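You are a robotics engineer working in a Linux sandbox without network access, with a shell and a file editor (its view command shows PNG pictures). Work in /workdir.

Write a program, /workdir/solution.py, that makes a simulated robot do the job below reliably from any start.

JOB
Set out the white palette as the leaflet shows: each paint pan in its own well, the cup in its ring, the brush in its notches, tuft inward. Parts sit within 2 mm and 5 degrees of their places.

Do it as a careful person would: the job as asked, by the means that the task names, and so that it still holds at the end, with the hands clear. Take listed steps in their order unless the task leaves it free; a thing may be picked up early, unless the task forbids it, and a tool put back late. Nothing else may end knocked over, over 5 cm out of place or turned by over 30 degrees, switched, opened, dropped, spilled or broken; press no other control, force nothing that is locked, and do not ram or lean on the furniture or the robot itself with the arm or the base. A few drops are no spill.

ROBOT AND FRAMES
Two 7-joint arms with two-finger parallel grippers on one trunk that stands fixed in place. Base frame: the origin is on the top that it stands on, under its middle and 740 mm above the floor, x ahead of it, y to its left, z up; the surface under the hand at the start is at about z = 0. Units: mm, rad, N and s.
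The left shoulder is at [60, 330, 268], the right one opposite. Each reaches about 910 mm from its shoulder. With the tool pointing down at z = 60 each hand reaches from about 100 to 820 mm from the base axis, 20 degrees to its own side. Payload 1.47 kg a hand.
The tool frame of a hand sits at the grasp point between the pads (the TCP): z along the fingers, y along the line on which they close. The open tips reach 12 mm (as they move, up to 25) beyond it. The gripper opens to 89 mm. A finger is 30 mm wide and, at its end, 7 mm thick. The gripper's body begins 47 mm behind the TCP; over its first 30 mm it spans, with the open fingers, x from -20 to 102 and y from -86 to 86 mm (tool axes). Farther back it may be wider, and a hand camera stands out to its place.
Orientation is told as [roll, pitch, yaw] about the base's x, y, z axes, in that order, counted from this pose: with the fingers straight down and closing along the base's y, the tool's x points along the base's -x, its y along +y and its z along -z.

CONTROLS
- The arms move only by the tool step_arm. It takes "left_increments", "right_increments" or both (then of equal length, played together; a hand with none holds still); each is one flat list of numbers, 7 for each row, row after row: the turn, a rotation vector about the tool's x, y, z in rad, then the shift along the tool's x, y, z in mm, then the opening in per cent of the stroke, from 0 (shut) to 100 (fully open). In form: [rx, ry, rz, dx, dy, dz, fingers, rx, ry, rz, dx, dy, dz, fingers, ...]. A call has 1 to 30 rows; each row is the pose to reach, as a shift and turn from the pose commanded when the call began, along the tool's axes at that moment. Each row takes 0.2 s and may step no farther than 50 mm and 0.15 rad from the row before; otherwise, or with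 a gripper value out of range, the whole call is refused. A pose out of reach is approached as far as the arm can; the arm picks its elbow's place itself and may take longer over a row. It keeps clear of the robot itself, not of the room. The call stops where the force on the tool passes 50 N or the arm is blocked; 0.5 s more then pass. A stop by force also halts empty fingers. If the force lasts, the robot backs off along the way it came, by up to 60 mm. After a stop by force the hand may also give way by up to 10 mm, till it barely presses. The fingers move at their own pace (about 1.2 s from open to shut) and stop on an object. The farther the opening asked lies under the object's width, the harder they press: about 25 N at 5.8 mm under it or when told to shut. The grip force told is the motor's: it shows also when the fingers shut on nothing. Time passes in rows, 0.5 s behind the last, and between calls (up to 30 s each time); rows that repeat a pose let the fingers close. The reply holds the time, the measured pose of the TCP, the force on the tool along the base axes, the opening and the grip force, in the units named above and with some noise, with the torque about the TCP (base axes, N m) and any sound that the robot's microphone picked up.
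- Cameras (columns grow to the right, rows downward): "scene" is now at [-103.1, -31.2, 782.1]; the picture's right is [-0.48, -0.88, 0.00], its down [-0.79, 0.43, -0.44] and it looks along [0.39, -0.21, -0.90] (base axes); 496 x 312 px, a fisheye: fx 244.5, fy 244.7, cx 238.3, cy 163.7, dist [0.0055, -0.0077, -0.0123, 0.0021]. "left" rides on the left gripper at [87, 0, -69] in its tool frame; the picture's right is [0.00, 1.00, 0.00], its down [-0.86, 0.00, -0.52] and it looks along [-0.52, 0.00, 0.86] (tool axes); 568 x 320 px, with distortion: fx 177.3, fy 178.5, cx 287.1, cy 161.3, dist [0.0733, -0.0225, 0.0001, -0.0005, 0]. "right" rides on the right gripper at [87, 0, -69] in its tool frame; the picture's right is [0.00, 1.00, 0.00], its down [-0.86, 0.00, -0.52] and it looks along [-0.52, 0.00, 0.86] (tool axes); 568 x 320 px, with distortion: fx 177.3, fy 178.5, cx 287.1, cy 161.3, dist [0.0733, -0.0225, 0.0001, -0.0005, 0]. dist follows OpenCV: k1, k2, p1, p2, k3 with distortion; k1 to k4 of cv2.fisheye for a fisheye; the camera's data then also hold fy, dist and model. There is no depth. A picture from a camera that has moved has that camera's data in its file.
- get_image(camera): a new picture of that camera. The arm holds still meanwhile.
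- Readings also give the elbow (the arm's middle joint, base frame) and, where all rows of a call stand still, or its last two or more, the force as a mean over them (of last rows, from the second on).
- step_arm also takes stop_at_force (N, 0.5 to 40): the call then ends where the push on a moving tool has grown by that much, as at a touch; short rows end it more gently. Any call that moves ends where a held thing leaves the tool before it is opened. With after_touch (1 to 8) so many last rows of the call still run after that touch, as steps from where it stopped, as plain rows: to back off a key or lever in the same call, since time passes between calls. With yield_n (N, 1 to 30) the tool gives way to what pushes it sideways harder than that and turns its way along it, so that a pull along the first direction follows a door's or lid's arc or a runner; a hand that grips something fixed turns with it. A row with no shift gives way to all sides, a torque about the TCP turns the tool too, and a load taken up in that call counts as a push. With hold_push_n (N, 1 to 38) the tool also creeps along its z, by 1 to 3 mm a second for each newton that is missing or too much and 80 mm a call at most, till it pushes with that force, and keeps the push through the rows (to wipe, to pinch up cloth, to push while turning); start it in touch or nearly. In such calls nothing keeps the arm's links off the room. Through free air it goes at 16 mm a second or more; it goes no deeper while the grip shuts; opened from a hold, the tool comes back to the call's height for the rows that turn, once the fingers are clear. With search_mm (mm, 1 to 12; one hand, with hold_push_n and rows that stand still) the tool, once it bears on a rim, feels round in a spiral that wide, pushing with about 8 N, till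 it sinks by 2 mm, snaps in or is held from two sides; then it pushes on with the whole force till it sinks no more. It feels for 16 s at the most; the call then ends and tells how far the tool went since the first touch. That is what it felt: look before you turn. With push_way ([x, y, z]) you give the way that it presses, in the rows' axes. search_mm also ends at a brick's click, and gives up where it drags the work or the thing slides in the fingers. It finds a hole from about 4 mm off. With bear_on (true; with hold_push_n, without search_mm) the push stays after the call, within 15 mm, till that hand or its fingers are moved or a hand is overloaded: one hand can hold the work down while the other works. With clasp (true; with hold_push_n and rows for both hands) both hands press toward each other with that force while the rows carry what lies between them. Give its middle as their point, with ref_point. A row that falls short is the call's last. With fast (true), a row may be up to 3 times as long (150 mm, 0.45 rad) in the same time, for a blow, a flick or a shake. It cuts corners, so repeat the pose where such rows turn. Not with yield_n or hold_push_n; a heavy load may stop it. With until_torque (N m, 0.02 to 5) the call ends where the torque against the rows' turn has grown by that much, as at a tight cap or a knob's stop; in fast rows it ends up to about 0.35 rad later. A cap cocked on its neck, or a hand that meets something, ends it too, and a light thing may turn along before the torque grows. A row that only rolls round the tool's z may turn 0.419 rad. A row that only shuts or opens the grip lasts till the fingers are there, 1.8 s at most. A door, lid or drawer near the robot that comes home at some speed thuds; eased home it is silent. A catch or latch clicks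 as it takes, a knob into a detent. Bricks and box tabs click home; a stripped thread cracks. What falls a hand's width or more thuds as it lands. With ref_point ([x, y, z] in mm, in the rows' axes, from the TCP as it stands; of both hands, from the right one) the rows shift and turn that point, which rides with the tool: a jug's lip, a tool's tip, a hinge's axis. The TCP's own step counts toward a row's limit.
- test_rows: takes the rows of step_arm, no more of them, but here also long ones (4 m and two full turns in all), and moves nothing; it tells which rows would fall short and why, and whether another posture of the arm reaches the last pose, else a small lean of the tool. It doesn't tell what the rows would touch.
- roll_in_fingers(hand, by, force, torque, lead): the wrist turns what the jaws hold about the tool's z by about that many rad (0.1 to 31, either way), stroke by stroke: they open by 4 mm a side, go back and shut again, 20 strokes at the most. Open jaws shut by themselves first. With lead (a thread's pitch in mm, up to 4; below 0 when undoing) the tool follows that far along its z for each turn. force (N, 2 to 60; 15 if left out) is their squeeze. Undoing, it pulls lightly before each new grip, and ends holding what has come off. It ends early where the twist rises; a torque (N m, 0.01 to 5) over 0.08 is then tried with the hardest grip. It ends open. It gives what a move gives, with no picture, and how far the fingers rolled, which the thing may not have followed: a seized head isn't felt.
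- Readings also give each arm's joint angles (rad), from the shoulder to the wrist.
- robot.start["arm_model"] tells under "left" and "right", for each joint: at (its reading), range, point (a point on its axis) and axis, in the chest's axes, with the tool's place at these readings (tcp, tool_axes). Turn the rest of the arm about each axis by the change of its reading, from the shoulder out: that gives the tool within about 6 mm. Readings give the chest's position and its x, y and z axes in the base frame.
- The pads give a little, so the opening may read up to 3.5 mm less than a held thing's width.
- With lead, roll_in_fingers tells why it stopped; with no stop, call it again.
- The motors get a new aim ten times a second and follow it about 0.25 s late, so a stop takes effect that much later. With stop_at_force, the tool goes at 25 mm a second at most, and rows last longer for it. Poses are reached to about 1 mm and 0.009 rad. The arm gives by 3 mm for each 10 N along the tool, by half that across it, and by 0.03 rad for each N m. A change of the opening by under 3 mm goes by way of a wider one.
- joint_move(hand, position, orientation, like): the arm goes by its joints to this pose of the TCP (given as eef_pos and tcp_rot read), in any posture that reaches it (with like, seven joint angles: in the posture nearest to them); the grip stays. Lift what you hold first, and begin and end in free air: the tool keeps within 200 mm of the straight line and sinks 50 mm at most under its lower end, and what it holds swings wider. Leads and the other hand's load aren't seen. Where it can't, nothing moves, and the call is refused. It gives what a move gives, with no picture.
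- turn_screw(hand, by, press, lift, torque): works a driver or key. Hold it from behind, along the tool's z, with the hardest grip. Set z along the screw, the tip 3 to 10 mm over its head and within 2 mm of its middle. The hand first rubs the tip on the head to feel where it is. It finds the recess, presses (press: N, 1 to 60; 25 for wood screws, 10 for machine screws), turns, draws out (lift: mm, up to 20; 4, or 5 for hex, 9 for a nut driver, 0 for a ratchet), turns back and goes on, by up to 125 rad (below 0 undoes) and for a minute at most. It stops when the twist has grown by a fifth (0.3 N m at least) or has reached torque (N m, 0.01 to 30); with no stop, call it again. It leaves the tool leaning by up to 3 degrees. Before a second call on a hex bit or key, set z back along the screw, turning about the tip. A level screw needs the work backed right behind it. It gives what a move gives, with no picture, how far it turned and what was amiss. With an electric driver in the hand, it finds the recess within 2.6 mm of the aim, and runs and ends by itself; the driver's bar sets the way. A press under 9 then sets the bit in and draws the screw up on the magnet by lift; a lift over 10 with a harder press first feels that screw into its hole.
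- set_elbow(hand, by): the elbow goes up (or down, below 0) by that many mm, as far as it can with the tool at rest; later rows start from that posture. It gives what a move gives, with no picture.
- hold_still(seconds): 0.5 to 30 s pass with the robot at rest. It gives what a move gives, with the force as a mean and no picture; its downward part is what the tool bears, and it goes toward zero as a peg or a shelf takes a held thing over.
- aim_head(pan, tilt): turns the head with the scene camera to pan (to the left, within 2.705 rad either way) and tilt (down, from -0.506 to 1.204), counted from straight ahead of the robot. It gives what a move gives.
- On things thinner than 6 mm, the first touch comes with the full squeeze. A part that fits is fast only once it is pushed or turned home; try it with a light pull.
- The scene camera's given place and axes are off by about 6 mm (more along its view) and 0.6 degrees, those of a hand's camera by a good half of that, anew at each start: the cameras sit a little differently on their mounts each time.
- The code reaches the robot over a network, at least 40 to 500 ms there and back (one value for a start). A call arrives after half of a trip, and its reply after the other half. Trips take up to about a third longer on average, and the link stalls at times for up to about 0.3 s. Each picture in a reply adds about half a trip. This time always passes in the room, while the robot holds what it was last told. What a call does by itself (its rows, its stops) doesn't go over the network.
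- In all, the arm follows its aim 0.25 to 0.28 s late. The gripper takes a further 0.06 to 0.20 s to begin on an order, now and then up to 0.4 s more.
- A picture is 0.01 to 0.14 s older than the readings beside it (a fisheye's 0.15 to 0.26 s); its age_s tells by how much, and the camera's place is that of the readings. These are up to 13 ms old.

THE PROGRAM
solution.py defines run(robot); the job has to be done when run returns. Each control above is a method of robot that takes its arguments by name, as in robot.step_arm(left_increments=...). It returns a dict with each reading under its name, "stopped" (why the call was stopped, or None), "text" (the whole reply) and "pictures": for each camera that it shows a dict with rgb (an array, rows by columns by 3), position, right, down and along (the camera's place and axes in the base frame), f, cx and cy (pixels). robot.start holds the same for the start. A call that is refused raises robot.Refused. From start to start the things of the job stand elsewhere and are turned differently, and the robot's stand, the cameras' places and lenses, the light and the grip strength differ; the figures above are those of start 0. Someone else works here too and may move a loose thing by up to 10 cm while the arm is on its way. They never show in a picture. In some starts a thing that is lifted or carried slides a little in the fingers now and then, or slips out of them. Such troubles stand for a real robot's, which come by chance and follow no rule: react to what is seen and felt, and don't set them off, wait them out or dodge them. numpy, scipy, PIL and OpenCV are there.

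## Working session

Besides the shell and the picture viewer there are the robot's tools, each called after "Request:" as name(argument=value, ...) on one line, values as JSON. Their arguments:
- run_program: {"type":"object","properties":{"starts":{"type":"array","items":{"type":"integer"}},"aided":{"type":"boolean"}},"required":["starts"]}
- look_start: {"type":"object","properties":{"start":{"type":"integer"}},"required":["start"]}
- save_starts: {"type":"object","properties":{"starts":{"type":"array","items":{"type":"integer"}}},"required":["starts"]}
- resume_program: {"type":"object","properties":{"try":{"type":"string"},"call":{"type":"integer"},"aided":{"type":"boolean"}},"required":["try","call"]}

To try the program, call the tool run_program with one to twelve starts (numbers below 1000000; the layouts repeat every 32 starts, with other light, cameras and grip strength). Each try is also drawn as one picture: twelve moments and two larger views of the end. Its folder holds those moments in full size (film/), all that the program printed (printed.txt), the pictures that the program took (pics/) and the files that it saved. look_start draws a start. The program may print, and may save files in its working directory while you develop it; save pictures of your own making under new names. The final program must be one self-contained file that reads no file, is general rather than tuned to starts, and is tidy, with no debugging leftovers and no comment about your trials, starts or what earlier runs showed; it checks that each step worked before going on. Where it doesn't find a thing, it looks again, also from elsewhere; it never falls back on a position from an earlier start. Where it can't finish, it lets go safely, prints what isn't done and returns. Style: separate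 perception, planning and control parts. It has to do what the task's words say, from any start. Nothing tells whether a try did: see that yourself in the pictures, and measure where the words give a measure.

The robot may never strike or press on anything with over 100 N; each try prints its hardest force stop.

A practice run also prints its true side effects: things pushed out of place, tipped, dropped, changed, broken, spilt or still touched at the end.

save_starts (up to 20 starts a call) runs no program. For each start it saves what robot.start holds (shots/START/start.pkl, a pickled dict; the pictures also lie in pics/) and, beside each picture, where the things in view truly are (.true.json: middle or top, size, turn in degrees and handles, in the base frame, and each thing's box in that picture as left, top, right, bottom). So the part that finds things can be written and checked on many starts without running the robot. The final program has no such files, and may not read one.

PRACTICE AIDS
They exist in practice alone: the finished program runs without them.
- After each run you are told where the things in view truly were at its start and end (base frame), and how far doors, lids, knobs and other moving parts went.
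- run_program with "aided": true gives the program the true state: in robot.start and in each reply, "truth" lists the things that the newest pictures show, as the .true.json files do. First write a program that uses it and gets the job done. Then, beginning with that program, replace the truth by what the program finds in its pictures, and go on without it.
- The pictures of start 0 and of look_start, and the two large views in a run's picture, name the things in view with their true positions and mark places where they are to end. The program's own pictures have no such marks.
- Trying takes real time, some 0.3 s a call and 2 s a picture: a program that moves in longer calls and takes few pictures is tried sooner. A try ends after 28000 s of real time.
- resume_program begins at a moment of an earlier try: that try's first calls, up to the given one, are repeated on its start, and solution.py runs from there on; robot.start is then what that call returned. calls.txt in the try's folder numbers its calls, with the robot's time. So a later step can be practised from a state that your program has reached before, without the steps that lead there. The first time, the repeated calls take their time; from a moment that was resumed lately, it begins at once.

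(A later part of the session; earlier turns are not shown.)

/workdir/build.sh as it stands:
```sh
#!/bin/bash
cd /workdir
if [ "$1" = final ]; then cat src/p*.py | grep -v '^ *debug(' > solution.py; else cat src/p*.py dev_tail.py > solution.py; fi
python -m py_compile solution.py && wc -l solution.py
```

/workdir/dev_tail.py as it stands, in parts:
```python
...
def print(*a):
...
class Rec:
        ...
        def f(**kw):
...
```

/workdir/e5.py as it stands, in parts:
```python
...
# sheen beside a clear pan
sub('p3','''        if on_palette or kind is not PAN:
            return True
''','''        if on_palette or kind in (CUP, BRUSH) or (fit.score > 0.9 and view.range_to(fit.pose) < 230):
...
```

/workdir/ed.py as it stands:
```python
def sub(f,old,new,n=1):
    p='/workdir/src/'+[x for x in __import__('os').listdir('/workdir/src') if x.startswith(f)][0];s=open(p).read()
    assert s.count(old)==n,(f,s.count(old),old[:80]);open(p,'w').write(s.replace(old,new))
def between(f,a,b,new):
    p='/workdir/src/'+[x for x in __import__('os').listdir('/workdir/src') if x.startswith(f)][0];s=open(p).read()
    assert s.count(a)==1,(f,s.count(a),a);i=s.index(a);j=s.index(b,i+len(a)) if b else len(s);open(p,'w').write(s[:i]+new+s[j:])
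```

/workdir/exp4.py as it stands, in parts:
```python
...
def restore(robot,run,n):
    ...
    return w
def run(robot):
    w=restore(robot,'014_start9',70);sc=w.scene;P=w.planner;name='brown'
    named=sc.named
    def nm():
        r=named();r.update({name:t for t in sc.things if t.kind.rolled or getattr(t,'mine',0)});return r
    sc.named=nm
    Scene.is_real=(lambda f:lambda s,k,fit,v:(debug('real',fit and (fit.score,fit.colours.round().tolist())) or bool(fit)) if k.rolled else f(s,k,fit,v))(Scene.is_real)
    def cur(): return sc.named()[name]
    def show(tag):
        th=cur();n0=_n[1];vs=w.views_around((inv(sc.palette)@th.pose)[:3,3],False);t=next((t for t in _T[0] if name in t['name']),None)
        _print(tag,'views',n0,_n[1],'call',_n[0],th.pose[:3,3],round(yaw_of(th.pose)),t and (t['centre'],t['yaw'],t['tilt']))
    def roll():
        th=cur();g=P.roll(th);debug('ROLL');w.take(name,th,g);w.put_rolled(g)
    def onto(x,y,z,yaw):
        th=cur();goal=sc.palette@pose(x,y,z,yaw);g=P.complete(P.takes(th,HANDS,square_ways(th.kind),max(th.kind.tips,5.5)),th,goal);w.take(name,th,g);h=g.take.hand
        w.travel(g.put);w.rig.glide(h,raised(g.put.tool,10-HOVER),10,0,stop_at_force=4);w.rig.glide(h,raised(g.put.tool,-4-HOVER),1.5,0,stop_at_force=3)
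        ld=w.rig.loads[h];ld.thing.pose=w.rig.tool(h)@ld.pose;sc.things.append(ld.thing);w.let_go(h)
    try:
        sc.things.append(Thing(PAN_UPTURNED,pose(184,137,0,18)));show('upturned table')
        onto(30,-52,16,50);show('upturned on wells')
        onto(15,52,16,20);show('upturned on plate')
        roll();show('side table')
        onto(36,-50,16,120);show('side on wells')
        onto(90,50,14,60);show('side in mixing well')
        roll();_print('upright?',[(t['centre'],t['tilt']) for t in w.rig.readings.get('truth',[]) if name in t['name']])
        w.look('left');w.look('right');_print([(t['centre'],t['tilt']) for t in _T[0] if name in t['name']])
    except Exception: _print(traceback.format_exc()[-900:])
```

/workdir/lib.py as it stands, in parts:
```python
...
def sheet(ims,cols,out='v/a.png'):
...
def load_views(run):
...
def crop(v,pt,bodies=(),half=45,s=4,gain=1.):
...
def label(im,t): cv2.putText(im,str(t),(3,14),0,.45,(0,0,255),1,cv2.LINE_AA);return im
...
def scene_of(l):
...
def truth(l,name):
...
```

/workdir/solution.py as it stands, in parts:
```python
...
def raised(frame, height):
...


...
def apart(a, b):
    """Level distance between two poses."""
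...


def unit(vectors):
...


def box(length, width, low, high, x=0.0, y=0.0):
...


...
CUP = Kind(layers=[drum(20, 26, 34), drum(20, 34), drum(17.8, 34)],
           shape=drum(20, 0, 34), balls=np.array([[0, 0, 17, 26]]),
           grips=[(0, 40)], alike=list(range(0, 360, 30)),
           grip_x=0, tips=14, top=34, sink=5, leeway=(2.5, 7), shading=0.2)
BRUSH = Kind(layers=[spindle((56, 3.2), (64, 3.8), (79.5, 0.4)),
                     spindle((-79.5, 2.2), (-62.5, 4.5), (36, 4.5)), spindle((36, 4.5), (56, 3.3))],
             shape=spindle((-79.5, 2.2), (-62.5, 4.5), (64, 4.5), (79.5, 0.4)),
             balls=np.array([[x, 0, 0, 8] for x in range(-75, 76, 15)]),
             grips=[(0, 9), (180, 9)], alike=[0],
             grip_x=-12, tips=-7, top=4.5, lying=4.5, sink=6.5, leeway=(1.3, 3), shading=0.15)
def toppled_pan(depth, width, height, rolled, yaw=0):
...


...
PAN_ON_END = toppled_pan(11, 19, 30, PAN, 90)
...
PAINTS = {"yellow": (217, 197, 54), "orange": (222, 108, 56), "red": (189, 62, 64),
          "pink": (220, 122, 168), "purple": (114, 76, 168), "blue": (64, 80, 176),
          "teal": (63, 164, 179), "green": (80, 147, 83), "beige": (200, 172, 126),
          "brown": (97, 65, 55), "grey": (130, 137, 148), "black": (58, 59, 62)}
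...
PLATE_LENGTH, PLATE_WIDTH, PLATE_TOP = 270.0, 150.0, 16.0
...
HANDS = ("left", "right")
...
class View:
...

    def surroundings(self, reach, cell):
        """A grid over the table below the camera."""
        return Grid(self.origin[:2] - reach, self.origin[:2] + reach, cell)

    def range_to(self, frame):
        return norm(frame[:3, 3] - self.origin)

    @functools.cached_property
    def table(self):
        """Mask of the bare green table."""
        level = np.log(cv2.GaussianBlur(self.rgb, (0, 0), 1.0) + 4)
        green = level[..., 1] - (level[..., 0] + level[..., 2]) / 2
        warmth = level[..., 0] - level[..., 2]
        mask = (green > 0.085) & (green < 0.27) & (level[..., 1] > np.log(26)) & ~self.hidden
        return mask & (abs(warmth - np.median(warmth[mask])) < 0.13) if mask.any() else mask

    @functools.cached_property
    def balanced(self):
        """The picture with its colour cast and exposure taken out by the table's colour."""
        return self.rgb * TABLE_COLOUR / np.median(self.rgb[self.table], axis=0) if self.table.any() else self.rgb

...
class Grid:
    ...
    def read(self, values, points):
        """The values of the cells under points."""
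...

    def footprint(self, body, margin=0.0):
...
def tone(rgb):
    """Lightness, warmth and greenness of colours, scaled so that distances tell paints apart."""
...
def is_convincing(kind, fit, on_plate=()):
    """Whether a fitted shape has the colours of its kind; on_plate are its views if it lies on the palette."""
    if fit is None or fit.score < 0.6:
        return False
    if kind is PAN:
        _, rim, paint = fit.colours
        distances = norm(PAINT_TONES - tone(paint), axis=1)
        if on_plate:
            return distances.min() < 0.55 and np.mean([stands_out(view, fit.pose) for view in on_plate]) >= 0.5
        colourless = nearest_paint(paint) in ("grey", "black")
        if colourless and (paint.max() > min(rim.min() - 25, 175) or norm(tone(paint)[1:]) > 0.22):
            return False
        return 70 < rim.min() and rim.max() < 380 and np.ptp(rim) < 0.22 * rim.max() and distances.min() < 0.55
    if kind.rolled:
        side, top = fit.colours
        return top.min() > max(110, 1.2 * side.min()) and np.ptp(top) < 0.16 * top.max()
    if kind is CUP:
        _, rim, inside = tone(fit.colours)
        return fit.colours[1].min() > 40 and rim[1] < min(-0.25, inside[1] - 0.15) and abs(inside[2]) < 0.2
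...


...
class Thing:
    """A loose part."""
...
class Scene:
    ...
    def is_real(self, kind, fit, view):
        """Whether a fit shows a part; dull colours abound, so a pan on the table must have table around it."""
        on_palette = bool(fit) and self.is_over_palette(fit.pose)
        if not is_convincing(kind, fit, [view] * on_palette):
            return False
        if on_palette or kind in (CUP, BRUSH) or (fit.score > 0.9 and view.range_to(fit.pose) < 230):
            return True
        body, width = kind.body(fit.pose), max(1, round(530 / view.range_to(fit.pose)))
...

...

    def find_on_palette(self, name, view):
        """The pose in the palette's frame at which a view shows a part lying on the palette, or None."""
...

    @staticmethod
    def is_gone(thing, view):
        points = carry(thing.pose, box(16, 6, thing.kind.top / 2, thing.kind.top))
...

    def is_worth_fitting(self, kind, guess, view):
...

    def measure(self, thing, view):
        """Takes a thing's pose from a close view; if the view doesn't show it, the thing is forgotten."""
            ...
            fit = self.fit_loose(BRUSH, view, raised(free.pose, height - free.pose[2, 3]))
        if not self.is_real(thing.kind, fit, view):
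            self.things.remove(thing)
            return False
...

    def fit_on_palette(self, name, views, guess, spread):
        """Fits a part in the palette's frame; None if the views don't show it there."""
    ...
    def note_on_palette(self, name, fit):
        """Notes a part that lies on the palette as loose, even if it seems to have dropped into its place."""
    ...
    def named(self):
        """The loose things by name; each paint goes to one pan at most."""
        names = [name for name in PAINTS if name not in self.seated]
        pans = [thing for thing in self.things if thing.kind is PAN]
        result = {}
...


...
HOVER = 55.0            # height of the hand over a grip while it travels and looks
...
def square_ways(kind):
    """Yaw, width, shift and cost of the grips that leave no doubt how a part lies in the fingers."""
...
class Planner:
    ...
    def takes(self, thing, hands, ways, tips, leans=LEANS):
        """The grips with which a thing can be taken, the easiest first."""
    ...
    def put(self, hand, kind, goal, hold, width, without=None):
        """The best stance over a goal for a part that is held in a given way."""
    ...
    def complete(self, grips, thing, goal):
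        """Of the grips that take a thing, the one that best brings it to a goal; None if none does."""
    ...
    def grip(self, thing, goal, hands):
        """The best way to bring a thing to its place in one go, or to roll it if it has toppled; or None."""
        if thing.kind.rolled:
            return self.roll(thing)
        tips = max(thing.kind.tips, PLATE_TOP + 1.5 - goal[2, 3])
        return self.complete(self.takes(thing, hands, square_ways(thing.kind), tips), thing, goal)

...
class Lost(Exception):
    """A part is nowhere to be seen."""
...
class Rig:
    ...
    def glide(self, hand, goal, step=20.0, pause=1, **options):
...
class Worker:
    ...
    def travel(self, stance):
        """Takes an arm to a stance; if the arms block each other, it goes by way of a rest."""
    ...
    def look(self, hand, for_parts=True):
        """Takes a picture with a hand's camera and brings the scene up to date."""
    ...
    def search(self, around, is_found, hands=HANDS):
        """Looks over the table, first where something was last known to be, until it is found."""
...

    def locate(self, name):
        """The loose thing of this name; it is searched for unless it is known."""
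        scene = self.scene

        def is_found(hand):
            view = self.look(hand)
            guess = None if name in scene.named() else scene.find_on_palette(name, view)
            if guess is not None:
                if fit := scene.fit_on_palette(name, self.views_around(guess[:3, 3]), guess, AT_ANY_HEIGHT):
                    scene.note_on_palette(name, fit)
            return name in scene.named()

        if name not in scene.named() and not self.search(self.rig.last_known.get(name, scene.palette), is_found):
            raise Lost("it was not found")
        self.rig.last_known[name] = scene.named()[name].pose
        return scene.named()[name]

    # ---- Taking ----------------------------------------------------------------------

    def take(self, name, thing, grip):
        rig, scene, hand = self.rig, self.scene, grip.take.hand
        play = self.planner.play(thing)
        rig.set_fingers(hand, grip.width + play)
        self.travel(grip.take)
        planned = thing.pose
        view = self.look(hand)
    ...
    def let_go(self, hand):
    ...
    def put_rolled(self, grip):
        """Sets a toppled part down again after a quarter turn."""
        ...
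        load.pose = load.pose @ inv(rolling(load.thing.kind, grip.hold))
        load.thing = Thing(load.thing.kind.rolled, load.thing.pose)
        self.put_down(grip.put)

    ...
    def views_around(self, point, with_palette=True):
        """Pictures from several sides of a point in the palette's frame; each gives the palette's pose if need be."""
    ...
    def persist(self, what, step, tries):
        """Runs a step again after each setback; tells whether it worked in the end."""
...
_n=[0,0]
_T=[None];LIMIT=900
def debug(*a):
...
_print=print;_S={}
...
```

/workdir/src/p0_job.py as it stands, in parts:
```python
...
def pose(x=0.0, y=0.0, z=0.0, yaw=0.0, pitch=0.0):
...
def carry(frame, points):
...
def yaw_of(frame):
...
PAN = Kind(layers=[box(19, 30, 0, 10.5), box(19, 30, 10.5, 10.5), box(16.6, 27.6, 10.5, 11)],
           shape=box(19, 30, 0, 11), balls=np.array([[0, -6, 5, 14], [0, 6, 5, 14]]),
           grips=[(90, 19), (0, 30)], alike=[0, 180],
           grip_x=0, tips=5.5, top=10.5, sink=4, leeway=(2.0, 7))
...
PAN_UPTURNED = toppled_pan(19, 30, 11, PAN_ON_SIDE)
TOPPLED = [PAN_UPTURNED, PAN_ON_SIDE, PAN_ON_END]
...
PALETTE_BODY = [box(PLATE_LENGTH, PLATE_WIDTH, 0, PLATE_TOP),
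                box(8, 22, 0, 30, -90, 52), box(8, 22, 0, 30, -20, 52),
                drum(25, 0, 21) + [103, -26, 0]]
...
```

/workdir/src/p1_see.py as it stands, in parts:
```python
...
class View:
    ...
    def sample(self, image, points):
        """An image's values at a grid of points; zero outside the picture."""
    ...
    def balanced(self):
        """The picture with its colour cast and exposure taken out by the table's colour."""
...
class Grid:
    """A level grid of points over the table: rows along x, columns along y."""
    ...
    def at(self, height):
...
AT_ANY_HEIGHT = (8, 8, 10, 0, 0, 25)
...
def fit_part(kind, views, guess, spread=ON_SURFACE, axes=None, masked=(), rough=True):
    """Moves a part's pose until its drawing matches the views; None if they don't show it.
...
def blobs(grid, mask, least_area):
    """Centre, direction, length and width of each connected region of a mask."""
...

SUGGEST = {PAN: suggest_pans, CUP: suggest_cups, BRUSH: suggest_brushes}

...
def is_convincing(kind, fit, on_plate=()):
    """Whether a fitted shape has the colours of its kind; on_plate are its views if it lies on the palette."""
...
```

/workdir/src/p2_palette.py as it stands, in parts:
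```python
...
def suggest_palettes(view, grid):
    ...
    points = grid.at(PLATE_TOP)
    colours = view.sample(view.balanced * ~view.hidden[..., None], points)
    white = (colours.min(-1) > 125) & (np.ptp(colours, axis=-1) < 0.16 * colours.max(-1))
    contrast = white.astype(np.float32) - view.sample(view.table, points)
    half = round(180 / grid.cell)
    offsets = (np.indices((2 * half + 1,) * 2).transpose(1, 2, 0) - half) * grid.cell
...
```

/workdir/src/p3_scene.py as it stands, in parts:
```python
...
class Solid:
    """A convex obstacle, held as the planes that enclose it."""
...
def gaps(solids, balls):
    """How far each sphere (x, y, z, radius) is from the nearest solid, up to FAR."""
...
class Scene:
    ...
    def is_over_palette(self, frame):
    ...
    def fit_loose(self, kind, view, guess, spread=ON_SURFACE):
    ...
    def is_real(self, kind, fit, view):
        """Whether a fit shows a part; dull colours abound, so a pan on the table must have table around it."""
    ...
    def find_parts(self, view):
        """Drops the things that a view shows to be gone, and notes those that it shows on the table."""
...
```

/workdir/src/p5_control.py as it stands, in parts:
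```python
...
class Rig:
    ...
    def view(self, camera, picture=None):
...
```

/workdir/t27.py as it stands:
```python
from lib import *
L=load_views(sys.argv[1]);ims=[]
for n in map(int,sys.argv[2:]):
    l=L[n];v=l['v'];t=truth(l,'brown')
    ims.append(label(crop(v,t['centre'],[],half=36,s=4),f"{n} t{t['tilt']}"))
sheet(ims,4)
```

View /workdir/v/a.png

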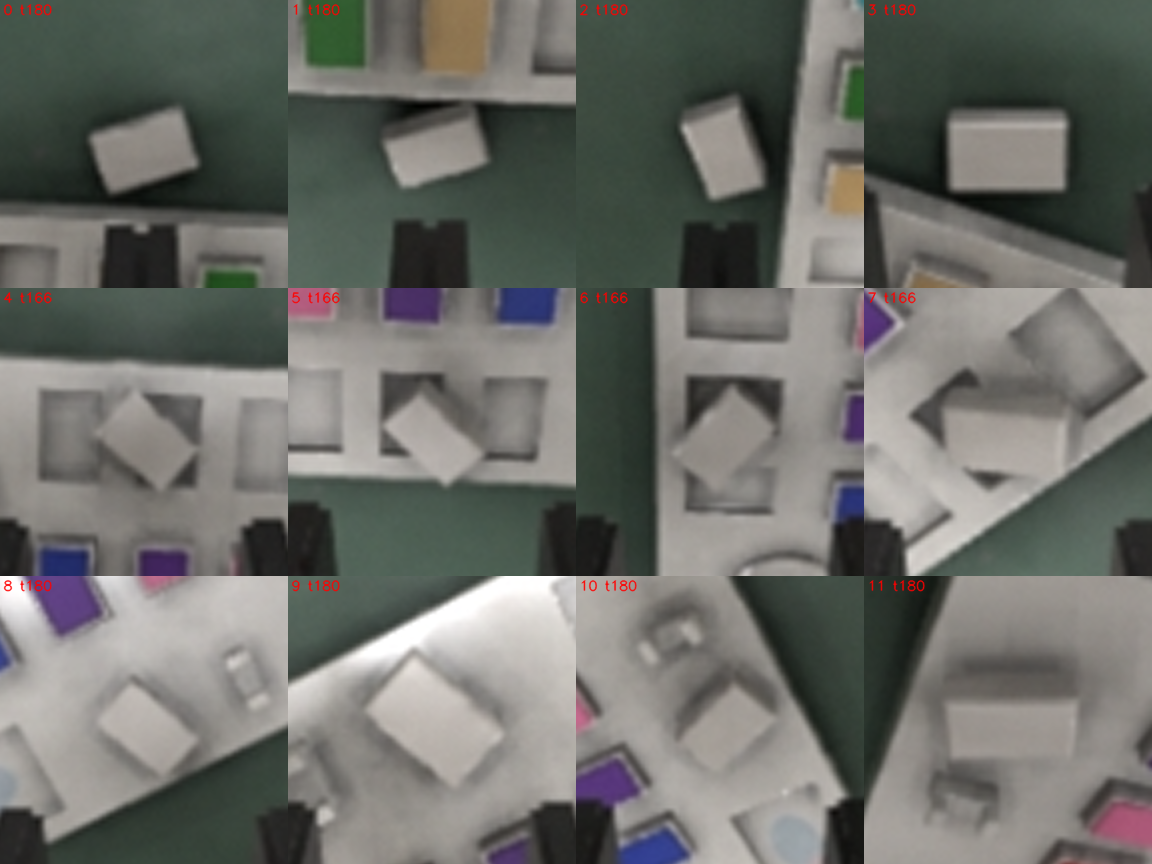

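```bash
cd /workdir && cat > e7.py <<'E'
from ed import *
sub('p1','''SUGGEST = {PAN''','''def whiteness(view, points):
    colours = view.sample(view.balanced * ~view.hidden[..., None], points)
    return (colours.min(-1) > 125) & (np.ptp(colours, axis=-1) < 0.16 * colours.max(-1))


def suggest_white(view, grid):
    """Places of white patches that are about as large as a face of a pan."""
    return [pose(*centre) for centre, _, length, _ in blobs(grid, whiteness(view, grid.at(15)), 120) if length < 50]


def seam(kind, margin):
    """Points along the edge of a box's top, moved outward by a margin."""
    x, y, z = kind.shape.max(axis=0)
    return np.array([point for share in (-0.7, -0.25, 0.25, 0.7) for sign in (-1, 1)
                     for point in [(sign * (x + margin), share * y, z), (share * x, sign * (y + margin), z)]])


def suggest_toppled(kind, views, places):
    """The pose at one of some places at which all views best show a bright top with a dark seam, and how well."""
    images = [np.log(cv2.GaussianBlur(view.balanced.min(axis=2), (0, 0), 0.5) + 15) for view in views]
    yaws, scores = range(0, 180, 12), []
    for yaw in yaws:
        inner, outer = (places[:, None] + carry(pose(yaw=yaw), seam(kind, margin)) for margin in (-2, 2.2))
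        steps = [view.sample(image, inner) - view.sample(image, outer) for view, image in zip(views, images)]
        scores.append(np.clip(np.array(steps) / 0.1, -2, 1).mean(axis=(0, 2)))
    turn, place = np.unravel_index(np.argmax(scores), np.shape(scores))
    return pose(*places[place], yaws[turn]), np.max(scores)


SUGGEST = {PAN''')
sub('p2','''    colours = view.sample(view.balanced * ~view.hidden[..., None], points)
    white = (colours.min(-1) > 125) & (np.ptp(colours, axis=-1) < 0.16 * colours.max(-1))
    contrast = white.astype(np.float32) - view.sample(view.table, points)
''','''    contrast = whiteness(view, points).astype(np.float32) - view.sample(view.table, points)
''')
E
python e7.py && cat > t28.py <<'E'
from lib import *
def test(run,ns,c,tag=''):
    L=load_views(run) if isinstance(run,str) else run
    vs=[L[n]['v'] for n in ns];sc=scene_of(L[ns[-1]]);sc.things=[t for t in sc.things if not t.kind.rolled]
    c=np.array(c[:2],float);pl=Grid(c-45,c+45,2).at(0).reshape(-1,3)
    pl[:,2]=[15*sc.is_over_palette(pose(*p)) for p in pl]
    t0=time.time();out=[]
    bodies=sc.bodies(PAN_UPTURNED,pose())+[carry(sc.palette,b) for b in PALETTE_BODY[1:]]
    pl=pl[gaps([Solid(b) for b in bodies],np.c_[pl+[0,0,3],np.zeros(len(pl))])>4]
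    for k in TOPPLED:
        g,s=suggest_toppled(k,vs,pl);f=fit_part(k,vs,g,AT_ANY_HEIGHT,masked=bodies,rough=False)
        out.append(f"{s:.2f} {g[:3,3].round()} {yaw_of(g):.0f} -> "+(f"{f.score:.2f} {f.pose[:3,3].round(1)} {yaw_of(f.pose):.0f} {f.colours.min(1).round()}" if f else 'None'))
    print(tag,' | '.join(out),round(time.time()-t0,1))
if __name__=='__main__':
    L=load_views('018_start9')
    test(L,[0,1,2],(184,137),'T');test(L,[4,5,6],(230,60),'T');test(L,[8,9,10],(320,70),'T')
    test(L,[4,5,6],(320,70),'F');test(L,[8,9,10],(230,60),'F');test(L,[0,1,2],(290,150),'F');test(L,[8,9,10],(320,-10),'F');test(L,[4,5,6],(250,-20),'F')
    L=load_views('014_start9')
    P=L[20]['palette']
    for x in(-90,0,90):
        for y in(-35,35): test(L,[12,13,14],carry(P,[x,y,0]),'E')
E
python t28.py
```

```text
T 1.00 [183. 136.   0.] 12 -> 0.96 [184.5 136.5  -0. ] 18 [ 84. 172.] | 0.76 [185. 138.   0.] 24 -> 0.89 [184.6 137.1  -3.7] 17 [150. 201.] | 0.47 [201. 108.   0.] 0 -> 0.44 [203.2 112.4  -3. ] 9 [ 25. 180.] 2.3
T 0.99 [225.  57.  15.] 132 -> 0.75 [224.2  57.7  15.3] 135 [ 95. 171.] | 0.49 [257.  81.  15.] 120 -> 0.86 [253.8  87.7  11.5] 161 [167. 173.] | 0.57 [243.  37.  15.] 108 -> 0.85 [249.7  34.4  11.9] 173 [168. 158.] 2.3
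T 0.88 [331.  63.  15.] 108 -> 0.90 [330.1  63.2  15.5] 108 [106. 193.] | 0.59 [331.  65.  15.] 96 -> 0.81 [327.3  62.1  16. ] 113 [218. 174.] | 0.54 [275.  79.  15.] 72 -> 0.95 [269.9  80.8  12.6] 56 [175. 242.] 2.7
F 0.49 [333.  83.  15.] 84 -> 0.98 [332.2  80.   13. ] 85 [213. 218.] | 0.49 [335.  85.  15.] 12 -> 0.92 [336.6  82.8  14.6] -3 [214. 218.] | 0.41 [327.  79.  15.] 0 -> 0.91 [328.9  80.6  15.9] -3 [215. 221.] 2.2
F 0.53 [259.  81.  15.] 48 -> 0.96 [269.6  74.7  29.8] 24 [184. 223.] | 0.52 [261.  83.  15.] 60 -> 0.89 [267.   83.3  25.1] 59 [217. 217.] | 0.63 [273.  79.  15.] 72 -> 0.95 [270.   80.3  12. ] 71 [168. 242.] 2.6
F 0.67 [263. 175.  15.] 108 -> 0.98 [264.5 173.3   4.7] 44 [196. 210.] | 0.54 [257. 149.  15.] 120 -> 0.98 [261.6 152.9   3.1] 151 [226. 214.] | 0.52 [295. 113.  15.] 84 -> 0.99 [297.1 116.1   2.9] 125 [244. 268.] 1.8
F 0.57 [323. -17.  15.] 0 -> 0.96 [322.4 -22.7   4.5] 0 [181. 200.] | 0.47 [323. -15.  15.] 12 -> 0.93 [330.8  -4.6  37.8] -1 [194. 155.] | 0.46 [311. -13.  15.] 12 -> 0.72 [310.8 -11.1  17. ] -9 [181. 208.] 2.3
F 0.53 [213. -33.  15.] 84 -> 0.97 [213.4 -39.4   4.9] 87 [197. 202.] | 0.50 [285. -29.  15.] 12 -> 0.91 [287.5 -29.7  12.9] -2 [203. 203.] | 0.55 [285. -31.  15.] 24 -> 0.93 [284.3 -32.5   6.5] -6 [200. 202.] 1.7
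E 0.54 [229. 179.  15.] 96 -> 0.88 [225.3 182.2   4.9] 87 [173. 201.] | 0.58 [233. 201.  15.] 96 -> 0.90 [228.6 209.3   1.3] 87 [167. 207.] | 0.43 [263. 183.  15.] 108 -> 0.87 [259.4 204.3  -7.1] 91 [200. 199.] 2.2
E 0.53 [329. 192.  15.] 12 -> 0.97 [327.1 193.8  10.2] -3 [164. 170.] | 0.45 [331. 188.  15.] 0 -> 0.90 [330.8 192.5   3.6] -4 [181. 170.] | 0.43 [341. 158.  15.] 12 -> 0.95 [335.7 150.2  27.1] -3 [159. 172.] 2.1
E 0.47 [223. 115.  15.] 108 -> 0.84 [221.  116.8   2.7] 89 [194. 201.] | 0.49 [227.  81.  15.] 84 -> 0.77 [220.7  80.4  -2. ] 85 [228. 205.] | 0.66 [275.  65.  15.] 84 -> 0.65 [274.3  65.3  13.9] 82 [211. 260.] 2.2
E 0.38 [343. 122.  15.] 168 -> 0.93 [345.6 121.7   7.2] 177 [179. 180.] | 0.43 [269.  64.  15.] 84 -> 0.50 [268.8  56.5 -42.5] 84 [238. 260.] | 0.65 [275.  64.  15.] 84 -> 0.67 [274.3  65.1  14.4] 82 [220. 260.] 2.2
E 0.63 [215. -33.  15.] 72 -> 0.95 [214.9 -34.3   8.1] 88 [218. 226.] | 0.59 [219. -31.  15.] 108 -> 0.94 [219.3 -33.4  10.8] 89 [225. 231.] | 0.55 [275.  35.  15.] 84 -> 0.73 [279.1  35.2  15.4] 109 [204. 241.] 2.0
E 0.51 [321. -18.  15.] 0 -> 0.95 [323.6 -30.5  -4.6] 3 [223. 236.] | 0.64 [325. -22.  15.] 108 -> 0.87 [324.2 -19.1  18.3] 97 [213. 229.] | 0.60 [327. -32.  15.] 120 -> 0.86 [329.  -35.3   7.4] 87 [218. 229.] 2.6
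```

```bash
cd /workdir && cat > e8.py <<'E'
from ed import *
between('p1','def suggest_white(view, grid):','SUGGEST = {PAN','''def seam_contrast(kind, view, places, yaw):
    """How well a view shows, at each of some places, a box with a bright top and a dark seam round it; 1 at best."""
    x, y, z = kind.shape.max(axis=0)
    levels = []
    for margin in (-2.0, 2.2):
        points = [point for share in (-0.7, -0.25, 0.25, 0.7) for sign in (-1, 1)
                  for point in [(sign * (x + margin), share * y, z), (share * x, sign * (y + margin), z)]]
        levels.append(view.sample(view.paleness, places[:, None] + carry(pose(yaw=yaw), points)))
    return np.clip((levels[0] - levels[1]) / 0.1, -2, 1).mean(axis=1)


def suggest_toppled(kind, views, places):
    """How well all views show a toppled pan at the best of some places, and its pose."""
    yaws = range(0, 180, 12)
    scores = np.mean([[seam_contrast(kind, view, places, yaw) for yaw in yaws] for view in views], axis=0)
    turn, place = np.unravel_index(scores.argmax(), scores.shape)
    return scores.max(), pose(*places[place], yaws[turn])


def paint_ahead(kind, views, frame):
    """Of the two poses of a toppled pan that look alike from above, the one with the darker side toward +x."""
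    def paleness(turned):
        view = max(views, key=lambda view: unit(view.origin - turned[:3, 3]) @ turned[:3, 0])
        points = box(0, 8, 0.35 * kind.top, 0.65 * kind.top, x=kind.shape[:, 0].max())
        return np.median(view.sample(view.paleness, carry(turned, points)[None]))

    return min(frame, frame @ pose(yaw=180), key=paleness)


''')
sub('p1','''    if kind.rolled:
        side, top = fit.colours
        return top.min() > max(110, 1.2 * side.min()) and np.ptp(top) < 0.16 * top.max()
''','')
sub('p1','''    @functools.cached_property
    def spline(self):''','''    @functools.cached_property
    def paleness(self):
        return np.log(cv2.GaussianBlur(self.balanced.min(axis=2), (0, 0), 0.5) + 15)

    @functools.cached_property
    def spline(self):''')
sub('p3','''        on_palette = bool(fit) and self.is_over_palette(fit.pose)
''','''        if fit and kind.rolled:
            return seam_contrast(kind, view, fit.pose[None, :3, 3], yaw_of(fit.pose))[0] > 0.5
        on_palette = bool(fit) and self.is_over_palette(fit.pose)
''')
sub('p3','''    @staticmethod
    def is_gone(''','''    def white_patches(self, view):
        """Places on the table where a view shows something white that is about as large as a face of a pan."""
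        grid = view.surroundings(340, 2)
        white = whiteness(view, grid.at(PLATE_TOP)) & ~grid.footprint(carry(self.palette, PALETTE_BODY[0]), 6)
        places = [pose(*centre) for centre, _, length, _ in blobs(grid, white, 120) if length < 50]
        return [place for place in places if self.is_worth_fitting(PAN_UPTURNED, place, view)]

    def find_toppled(self, name, views, around):
        """Notes a pan under this name if views from several sides show one that has fallen over near a pose."""
        known = self.bodies(None, around) + [carry(self.palette, body) for body in PALETTE_BODY[1:]]
        places = Grid(around[:2, 3] - 48, around[:2, 3] + 48, 2).at(0).reshape(-1, 3)
        places[:, 2] = [(PLATE_TOP - 1) * self.is_over_palette(pose(*place)) for place in places]
        places = places[gaps([Solid(body) for body in known], np.c_[places, np.zeros(len(places))]) > 4]
        score, guess, kind = max(((*suggest_toppled(kind, views, places), kind) for kind in TOPPLED),
                                 key=lambda suggestion: suggestion[0])
        fit = score > 0.76 and fit_part(kind, views, guess, AT_ANY_HEIGHT, masked=known, rough=False)
        debug('toppled', score, TOPPLED.index(kind), guess[:3, 3], fit and (fit.pose[:3, 3], yaw_of(fit.pose), fit.colours.round().tolist()))
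        if fit and fit.colours[-1].min() > 140 and np.ptp(fit.colours[-1]) < 30:
            height = np.clip(fit.pose[2, 3], PLATE_TOP - PAN.sink, PLATE_TOP) * self.is_over_palette(guess)
            frame = paint_ahead(kind, views, raised(fit.pose, height - fit.pose[2, 3]))
            self.things.append(Thing(kind, frame, 0, [tone(np.array(PAINTS[name]))]))

    @staticmethod
    def is_gone(''')
sub('p3','''pans = [thing for thing in self.things if thing.kind is PAN]''','''pans = [thing for thing in self.things if thing.kind in (PAN, *TOPPLED)]''')
sub('p4','''        if thing.kind.rolled:
            return self.roll(thing)
''','''        if thing.kind.rolled:
            return None if self.scene.is_over_palette(thing.pose) else self.roll(thing)
''')
sub('p5','''        load.thing = Thing(load.thing.kind.rolled, load.thing.pose)
''','''        load.thing.kind = load.thing.kind.rolled
''')
between('p5','    def locate(self, name):','        self.rig.last_known[name] = scene','''    def locate(self, name):
        """The loose thing of this name; unless it is known, it is searched for, upright or fallen over."""
        scene, examined = self.scene, []
        around = self.rig.last_known.get(name, scene.palette)

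        def has_toppled_at(place):
            if name in PAINTS and all(apart(place, other) > 25 for other in examined):
                examined.append(place)
                with contextlib.suppress(Setback):
                    point = carry(inv(scene.palette), [*place[:2, 3], PLATE_TOP])
                    scene.find_toppled(name, self.views_around(point, with_palette=False), place)
            return name in scene.named()

        def is_found(hand):
            view = self.look(hand)
            guess = None if name in scene.named() else scene.find_on_palette(name, view)
            if guess is not None:
                if fit := scene.fit_on_palette(name, self.views_around(guess[:3, 3]), guess, AT_ANY_HEIGHT):
                    scene.note_on_palette(name, fit)
            return name in scene.named() or any(map(has_toppled_at, scene.white_patches(view) + [around]))

        on_palette = (scene.palette @ pose(x, y) for x in (-95, 0, 95) for y in (-42, 42))
        if not (name in scene.named() or self.search(around, is_found) or any(map(has_toppled_at, on_palette))):
            raise Lost("it was not found")
''')
E
python e8.py && python - <<'E'
s=open('/workdir/exp4.py').read()
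s=s[:s.index('def run(robot):')]+'''def tr(w,name):
    w.rig.view('right');w.rig.view('left');w.rig.view('scene')
    t=next((t for t in _T[0] if name in t['name']),None);return t and (t['centre'],t['yaw'],t['tilt'])
def job(w,name):
    ok=w.persist(name,functools.partial(w.set_out,name),10);_print(name,ok,'call',_n[0],'p',_n[1],tr(w,name),_S);_S.clear()
def topple(w,name,goal=None,end=False):
    sc=w.scene;P=w.planner;th=w.locate(name);fake=toppled_pan(30,19,11,PAN_ON_END) if end else PAN_UPTURNED
    pz=th.pose@pose(yaw=90*end);g=P.roll(Thing(fake,pz)) if not sc.things.remove(th) else None;sc.things.append(th)
    hold=g.hold;g.hold=pose(yaw=90*end)@hold;w.take(name,th,g);ld=w.rig.loads[g.take.hand];ld.pose=ld.pose@pose(yaw=90*end);th.kind=fake;g.hold=hold;w.put_rolled(g)
    if goal is not None:
        goal=sc.palette@goal;g=P.complete(P.takes(th,HANDS,square_ways(th.kind),th.kind.tips),th,goal);w.take(name,th,g);h=g.take.hand
        w.travel(g.put);w.rig.glide(h,raised(g.put.tool,10-HOVER),10,0,stop_at_force=4);w.rig.glide(h,raised(g.put.tool,-6-HOVER),1.5,0,stop_at_force=3);w.let_go(h)
    else: sc.things.remove(th)
    _print('toppled',name,'call',_n[0],'p',_n[1],tr(w,name))
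def run(robot):
    w=restore(robot,'014_start9',70);w.rig.last_known['brown']=pose(196,98,83)
    try:
        job(w,'brown')
        topple(w,'grey',pose(90,48,14,60));job(w,'grey')
        topple(w,'black',None,True);job(w,'black')
    except Exception: _print(traceback.format_exc()[-500:])
'''
open('/workdir/exp4.py','w').write(s)
E
./build.sh && cat exp4.py >> solution.py
```

```text
2106 solution.py
```

Request:
resume_program(try="014_start9", call=451, aided=true)

```text
start 9: the program ran to its end; ended at 872 s after 86 calls; force stops 0; side effects: none; picture: runs/019_start9/film.png
truly, at the start (base frame, mm): watercolour palette middle [278.0, 82.0, 15.0], turned -93.0 degrees; yellow paint pan middle [124.0, 18.0, 6.0], turned -158.0 degrees; orange paint pan middle [213.0, 370.0, 6.0], turned -99.0 degrees; red paint pan middle [149.0, -256.0, 6.0], turned -173.0 degrees; pink paint pan middle [280.0, 286.0, 6.0], turned 50.0 degrees; purple paint pan middle [234.0, -286.0, 6.0], turned -162.0 degrees; blue paint pan middle [139.0, 119.0, 6.0], turned -152.0 degrees; teal paint pan middle [164.0, -94.0, 6.0], turned 75.0 degrees; green paint pan middle [288.0, -118.0, 6.0], turned -110.0 degrees; beige paint pan middle [227.0, 448.0, 6.0], turned -69.0 degrees; brown paint pan middle [108.0, 184.0, 6.0], turned -59.0 degrees; grey paint pan middle [163.0, 225.0, 6.0], turned 168.0 degrees; black paint pan middle [336.0, -176.0, 6.0], turned -58.0 degrees; small water cup middle [370.0, 290.0, 17.0], turned 177.0 degrees; watercolour brush middle [411.0, -103.0, 15.0], turned -5.0 degrees; brush rest middle [409.0, -118.0, 9.0], turned -95.0 degrees
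truly, at the end (base frame, mm): watercolour palette middle [278.0, 82.0, 15.0], turned -93.0 degrees; yellow paint pan middle [283.0, 195.0, 18.0], turned -93.0 degrees; orange paint pan middle [282.0, 161.0, 18.0], turned 87.0 degrees; red paint pan middle [280.0, 129.0, 18.0], turned -93.0 degrees; pink paint pan middle [278.0, 95.0, 18.0], turned 87.0 degrees; purple paint pan middle [277.0, 63.0, 18.0], turned 87.0 degrees; blue paint pan middle [276.0, 29.0, 18.0], turned 87.0 degrees; teal paint pan middle [234.0, 197.0, 18.0], turned -93.0 degrees; green paint pan middle [233.0, 163.0, 18.0], turned 87.0 degrees; beige paint pan middle [231.0, 130.0, 18.0], turned 87.0 degrees; brown paint pan middle [229.0, 97.0, 18.0], turned -93.0 degrees; grey paint pan middle [163.0, 225.0, 6.0], turned 168.0 degrees; black paint pan middle [336.0, -176.0, 6.0], turned -58.0 degrees; small water cup middle [370.0, 290.0, 17.0], turned 177.0 degrees; watercolour brush middle [411.0, -103.0, 15.0], turned -5.0 degrees; easel mast middle [360.0, -380.0, 6.0], turned 0.0 degrees
brown True call 78 p 12 ([229.0, 97.0, 18.0], -93.0, 0) {}
^^^^^^^^^^^^^^^^^^^^^^^^
  File "solution.py", line 2133, in topple
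    hold=g.hold;g.hold=pose(yaw=90*end)@hold;w.take(name,th,g);ld=w.rig.loads[g.take.hand];ld.pose=ld.pose@pose(yaw=90*end);th.kind=fake;g.hold=hold;w.put_rolled(g)
                                             ~~~~~~^^^^^^^^^^^
  File "solution.py", line 2099, in _t
    return _take(self,name,thing,grip)
  File "solution.py", line 1828, in take
    raise Setback("it is no longer there")
<run_path>.Setback: it is no longer there
```

```bash
cd /workdir && cut -c1-220 runs/019_start9/debug.txt | tail -22; python - <<'E'
from lib import *
L=load_views('019_start9');l=L[-1];v=l['v'];sc=scene_of(l);th=sc.named()['grey'];print(th.pose[:3,3]);sc.find_parts(v);print(sc.named().get('grey') is th,[(t.pose[:3,3],len(t.tones)) for t in sc.things])
f=sc.fit_loose(PAN,v,th.pose);print(f.pose[:3,3],f.score,f.colours.round().tolist(),is_convincing(PAN,f),sc.is_real(PAN,f,v))
ims=[label(crop(L[n]['v'],truth(L[n],'brown')['centre'],L[n]['load'],half=40,s=3),f"{n} t{truth(L[n],'brown')['tilt']}") for n in range(3,9) if truth(L[n],'brown')]
ims.append(crop(v,th.pose[:3,3],[],half=40,s=3));sheet(ims,4)
E
```

```text
[c11 p5] toppled 1.0 0 [183.6 134.2   0. ] (array([184.6, 136.6,  -0.4]), np.float64(17.613339090742187), [[85.0, 88.0, 86.0], [174.0, 174.0, 175.0]])
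[c11 p5] TAKE brown [184.6 136.6   0. ] 18 left w 30 lean 25 cost 6.0 2.9 things 5
[c33 p7] TAKE brown [139.2  61.    0. ] 90 right w 30 lean 25 cost 3.5 3.4 things 5
[c57 p9] TAKE brown [ 140.5 -100.5    0. ] -180 right w 30 lean 0 cost 1.1 0.4 things 5
[c72 p11] seat brown (0, 0)
[c75 p11] lower [-0.9 -0.8  0.2]
[c78 p12] fit brown 1 (array([0.4, 0.2, 0. ]), array([0.5, 0.5]), 0.98, True, [[82, 80, 79], [162, 160, 162], [73, 47, 39]])
[c81 p15] TAKE grey [159.7 222.8   0. ] 165 left w 30 lean 25 cost 5.4 3.6 things 4
[159.71 222.79   0.  ]
True [(array([ 411.68, -104.98,   15.  ]), 9), (array([ 336.5, -176.2,    0. ]), 10), (array([370.52, 289.3 ,   0.  ]), 14), (array([159.71, 222.79,   0.  ]), 16)]
[162.07 224.48   0.  ] 0.8230271467594801 [[80.0, 78.0, 76.0], [122.0, 150.0, 140.0], [125.0, 133.0, 143.0]] False False
```

View /workdir/v/a.png

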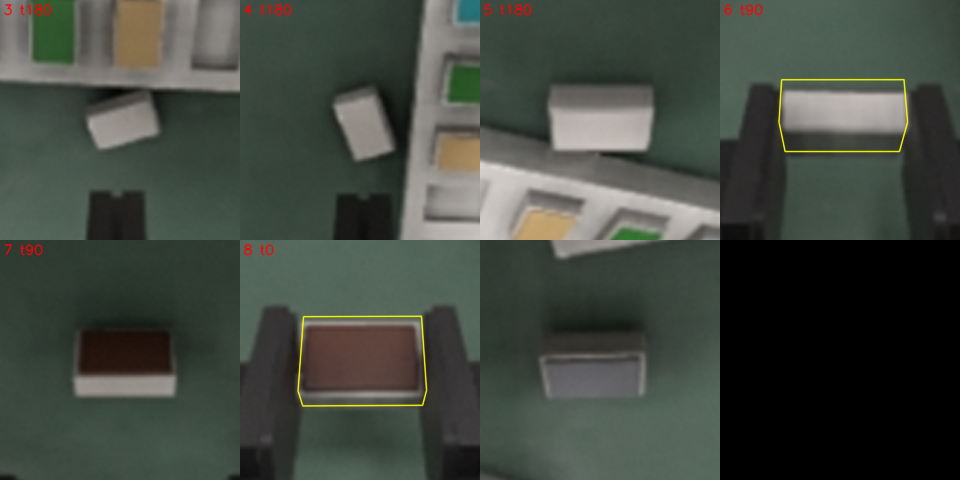

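```bash
cd /workdir && cat > e9.py <<'E'
from ed import *
sub('p3','''        if on_palette or kind in (CUP, BRUSH) or (fit.score > 0.9 and view.range_to(fit.pose) < 230):
''','''        if on_palette or kind is not PAN:
''')
sub('p3','''        if not self.is_real(thing.kind, fit, view):
            self.things.remove(thing)''','''        if not (self.is_same_pan(thing, fit) or self.is_real(thing.kind, fit, view)):
            self.things.remove(thing)''')
sub('p3','''    def measure(self, thing, view):''','''    def is_same_pan(self, thing, fit):
        """Whether a fit on the table is a good one and has the colour of a known pan."""
        if thing.kind is not PAN or fit is None or fit.score < 0.75 or self.is_over_palette(fit.pose):
            return False
        return norm(tone(fit.colours[-1]) - np.median(thing.tones, axis=0)) < 0.3

    def measure(self, thing, view):''')
E
python e9.py && sed -i "s/        job(w,'brown')/        w.scene.seated.add('brown')/; s/w=restore(robot,'014_start9',70);w.rig.last_known\['brown'\]=pose(196,98,83)/w=restore(robot,'014_start9',70)/" exp4.py && ./build.sh && cat exp4.py >> solution.py; grep -n "get_image" runs/019_start9/calls.txt | tail -6; tail -2 runs/019_start9/calls.txt; head -3 runs/019_start9/calls.txt
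```

```text
2112 solution.py
521:521 852.4 s get_image
529:529 863.1 s get_image
530:530 864.1 s get_image
531:531 864.2 s get_image
532:532 864.4 s get_image
537:537 872.0 s get_image
536 871.9 s joint_move
537 872.0 s get_image
1 1.0 s step_arm
2 2.2 s step_arm
3 2.3 s get_image
```

Request:
resume_program(try="019_start9", call=532, aided=true)

```text
start 9: the program ran to its end; ended at 1669 s after 428 calls; force stops 0; side effects: none; picture: runs/020_start9/film.png
truly, at the start (base frame, mm): watercolour palette middle [278.0, 82.0, 15.0], turned -93.0 degrees; yellow paint pan middle [124.0, 18.0, 6.0], turned -158.0 degrees; orange paint pan middle [213.0, 370.0, 6.0], turned -99.0 degrees; red paint pan middle [149.0, -256.0, 6.0], turned -173.0 degrees; pink paint pan middle [280.0, 286.0, 6.0], turned 50.0 degrees; purple paint pan middle [234.0, -286.0, 6.0], turned -162.0 degrees; blue paint pan middle [139.0, 119.0, 6.0], turned -152.0 degrees; teal paint pan middle [164.0, -94.0, 6.0], turned 75.0 degrees; green paint pan middle [288.0, -118.0, 6.0], turned -110.0 degrees; beige paint pan middle [227.0, 448.0, 6.0], turned -69.0 degrees; brown paint pan middle [108.0, 184.0, 6.0], turned -59.0 degrees; grey paint pan middle [163.0, 225.0, 6.0], turned 168.0 degrees; black paint pan middle [336.0, -176.0, 6.0], turned -58.0 degrees; small water cup middle [370.0, 290.0, 17.0], turned 177.0 degrees; watercolour brush middle [411.0, -103.0, 15.0], turned -5.0 degrees; brush rest middle [409.0, -118.0, 9.0], turned -95.0 degrees
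truly, at the end (base frame, mm): watercolour palette middle [278.0, 82.0, 15.0], turned -93.0 degrees; yellow paint pan middle [284.0, 193.0, 20.0], turned -95.0 degrees; orange paint pan middle [282.0, 161.0, 18.0], turned 87.0 degrees; red paint pan middle [421.0, 141.0, 6.0], turned 29.0 degrees; pink paint pan middle [141.0, 99.0, 6.0], turned -29.0 degrees; purple paint pan middle [277.0, 62.0, 18.0], turned 87.0 degrees; blue paint pan middle [276.0, 29.0, 18.0], turned 87.0 degrees; teal paint pan middle [233.0, 196.0, 18.0], turned -93.0 degrees; green paint pan middle [232.0, 163.0, 18.0], turned 87.0 degrees; beige paint pan middle [231.0, 130.0, 18.0], turned 87.0 degrees; brown paint pan middle [229.0, 97.0, 18.0], turned -93.0 degrees; grey paint pan middle [328.0, -18.0, 20.0], turned 152.0 degrees; black paint pan middle [225.0, 31.0, 18.0], turned -92.0 degrees; small water cup middle [370.0, 290.0, 17.0], turned 177.0 degrees; watercolour brush middle [411.0, -103.0, 15.0], turned -5.0 degrees; brush rest middle [409.0, -118.0, 9.0], turned -95.0 degrees
toppled grey call 34 p 3 ([328.0, -18.0, 20.0], 151.0, 16)
grey False call 352 p 106 ([328.0, -18.0, 20.0], 152.0, 16) {'grey: it is not where it was': 4, 'grey: it is no longer there': 5, 'grey: it left the fingers': 1}
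toppled black call 372 p 111 ([378.0, -262.0, 15.0], 0.0, 90)
black True call 425 p 123 ([225.0, 31.0, 18.0], -92.0, 0) {}
```

```bash
cd /workdir && sed -n '/c3[0-9] /,$p' runs/020_start9/debug.txt | sed 's/array//g; s/np.float64//g' | cut -c1-175 | head -60
```

```text
(no output)
```

```bash
cd /workdir && sed 's/array//g; s/np.float64//g' runs/020_start9/debug.txt | cut -c1-170 | sed -n '3,52p'
```

```text
[c20 p2] TAKE grey [140.4  99.1   0. ] 0 left w 30 lean 0 cost 1.1 0.1 things 4
[c49 p10] toppled 0.5855692 2 [331.1 -30.   15. ] False
[c58 p14] fit grey 3 (([-49.5,  49.2,  -2.7]), ([ 69.8, 176.8]), 0.93, True, [[152, 156, 154], [193, 193, 194], [139, 138, 139]])
[c58 p14] TAKE grey [279.8 111.8   9.3] 90 right w 30 lean 0 cost 3.4 0.3 things 4
[c61 p15] >> grey: it is not where it was
[c61 p15] TAKE grey [282.2 105.1   9.3] 110 left w 33.89533664561995 lean 25 cost 6.1 0.1 things 4
[c67 p16] >> grey: it is not where it was
[c67 p16] TAKE grey [280.2  99.    9.3] 111 left w 35.48076211353316 lean 0 cost 4.2 1.1 things 4
[c82 p18] TAKE grey [139.3 100.    0. ] 0 left w 30 lean 0 cost 1.1 0.5 things 4
[c85 p19] >> grey: it is not where it was
[c85 p19] TAKE grey [140.4  98.8   0. ] -30 left w 30 lean 0 cost 1.1 0.5 things 4
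[c88 p20] >> grey: it is no longer there
[c98 p24] toppled 0.44439784 2 [-115.7  206.2    0. ] False
[c110 p27] toppled 0.5582429 1 [497.8 249.6   0. ] False
[c120 p30] toppled 0.41583213 1 [170.4  72.8   0. ] False
[c129 p34] fit grey 3 (([-75.5,  50. ,  -9.8]), ([ 91.1, 178.2]), 0.88, True, [[163, 168, 162], [159, 156, 151], [117, 118, 117]])
[c129 p34] TAKE grey [281.3 137.6   2.2] 85 right w 30 lean 0 cost 2.2 0.2 things 5
[c132 p35] >> grey: it is not where it was
[c132 p35] TAKE grey [280.6 135.2   2.2] 59 right w 35.48076211353316 lean 0 cost 3.6 0.4 things 5
[c146 p37] TAKE grey [420.7 140.6   0. ] 180 right w 30 lean 0 cost 0.1 0.4 things 4
[c149 p38] >> grey: it is no longer there
[c159 p42] fit grey 3 (([ 82.1,  97.7, -18.4]), ([128.9,  97.9]), 0.7, False, [[101, 110, 113], [134, 138, 143], [112, 116, 121]])
[c168 p45] toppled 0.39168283 0 [378.7 152.6   0. ] False
[c180 p49] fit grey 3 (([-114.8,    0.4,   16.7]), ([116.1,  90.7]), 0.89, True, [[124, 124, 125], [175, 177, 179], [125, 127, 124]])
[c180 p49] TAKE grey [233.7 178.8  28.7] 176 right w 30 lean 0 cost 0.1 0.4 things 5
[c183 p50] >> grey: it is no longer there
[c193 p54] fit grey 3 (([-27.9, -14.8,  -7.2]), ([32.5, 89.7]), 0.91, False, [[137, 140, 138], [202, 209, 208], [154, 158, 157]])
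[c201 p57] toppled 0.7216354 2 [257.7 206.8  15. ] False
[c209 p61] fit grey 3 (([-117.5,   50.1,   -9. ]), ([128. , 170.1]), 0.91, True, [[130, 130, 131], [199, 197, 196], [129, 127, 127]])
[c209 p61] TAKE grey [283.4 179.3   3. ] 97 left w 30 lean 25 cost 4.9 0.4 things 6
[c219 p62] >> grey: it left the fingers
[c231 p66] fit grey 3 (([ 69.9, 114.1,  -5.5]), ([134. ,  90.4]), 0.75, True, [[115, 119, 125], [168, 176, 185], [111, 113, 117]])
[c231 p66] TAKE grey [338.6 -11.5   6.5] -2 right w 30 lean 0 cost 0.2 0.3 things 5
[c234 p67] >> grey: it is no longer there
[c245 p71] fit grey 3 (([-103.1,  109.6,   -6.5]), ([150.6, 179.9]), 0.66, False, [[153, 157, 154], [181, 182, 181], [156, 158, 158]])
[c252 p74] toppled 0.6514611 1 [ 467.5 -140.     0. ] False
[c263 p77] toppled 0.49144724 2 [328.6 -35.5  15. ] False
[c264 p77] POSTURE right 0.32
[c272 p81] fit grey 3 (([ 78.4, 103.2,  -0.2]), ([129.6,  62.9]), 0.63, False, [[99, 100, 93], [178, 180, 177], [108, 113, 120]])
[c281 p85] fit grey 3 (([ 78.1, 103.6,   1. ]), ([129.7, 116.9]), 0.59, False, [[99, 97, 92], [183, 186, 185], [110, 116, 124]])
[c293 p89] fit grey 3 (([ 78.4, 103.7,   1.5]), ([130. , 116.9]), 0.64, False, [[86, 84, 78], [166, 168, 165], [111, 117, 124]])
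[c322 p98] toppled 0.45567814 2 [-92.1 211.5   0. ] False
[c349 p105] fit grey 3 (([ 80.6, 104.3,   5. ]), ([131.9, 111.6]), 0.65, True, [[1, -19, -56], [253, 266, 276], [94, 99, 109]])
[c349 p105] TAKE grey [328.  -21.5  17. ] 156 right w 30 lean 0 cost 0.1 0.4 things 6
[c352 p106] >> grey: it is no longer there
[c355 p109] TAKE black [ 336.5 -176.     0. ] 121 right w 19 lean 25 cost 4.4 1.6 things 5
[c384 p118] toppled 1.0 2 [ 377. -262.    0.] (([ 378.8, -261.1,   -0.3]), (90.66083157587906), [[81.0, 87.0, 82.0], [196.0, 200.0, 199.0]])
[c384 p118] TAKE black [ 378.8 -261.1    0. ] -89 right w 19 lean 25 cost 3.4 1.5 things 3
[c401 p120] TAKE black [ 300.5 -218.3    0. ] 180 left w 30 lean 0 cost 0.1 0.4 things 3
[c419 p122] seat black (0, 0)
```

```bash
cd /workdir && sed -i "s/truth(l,'brown')/truth(l,sys.argv[2]) or dict(centre=eval(sys.argv[3]),tilt=-1)/; s/sys.argv\[2:\]/sys.argv[4:]/" t27.py && python t27.py 020_start9 grey "(328,-18,20)" 6 7 8 9 63 66 78 105
```

```text
(no output)
```

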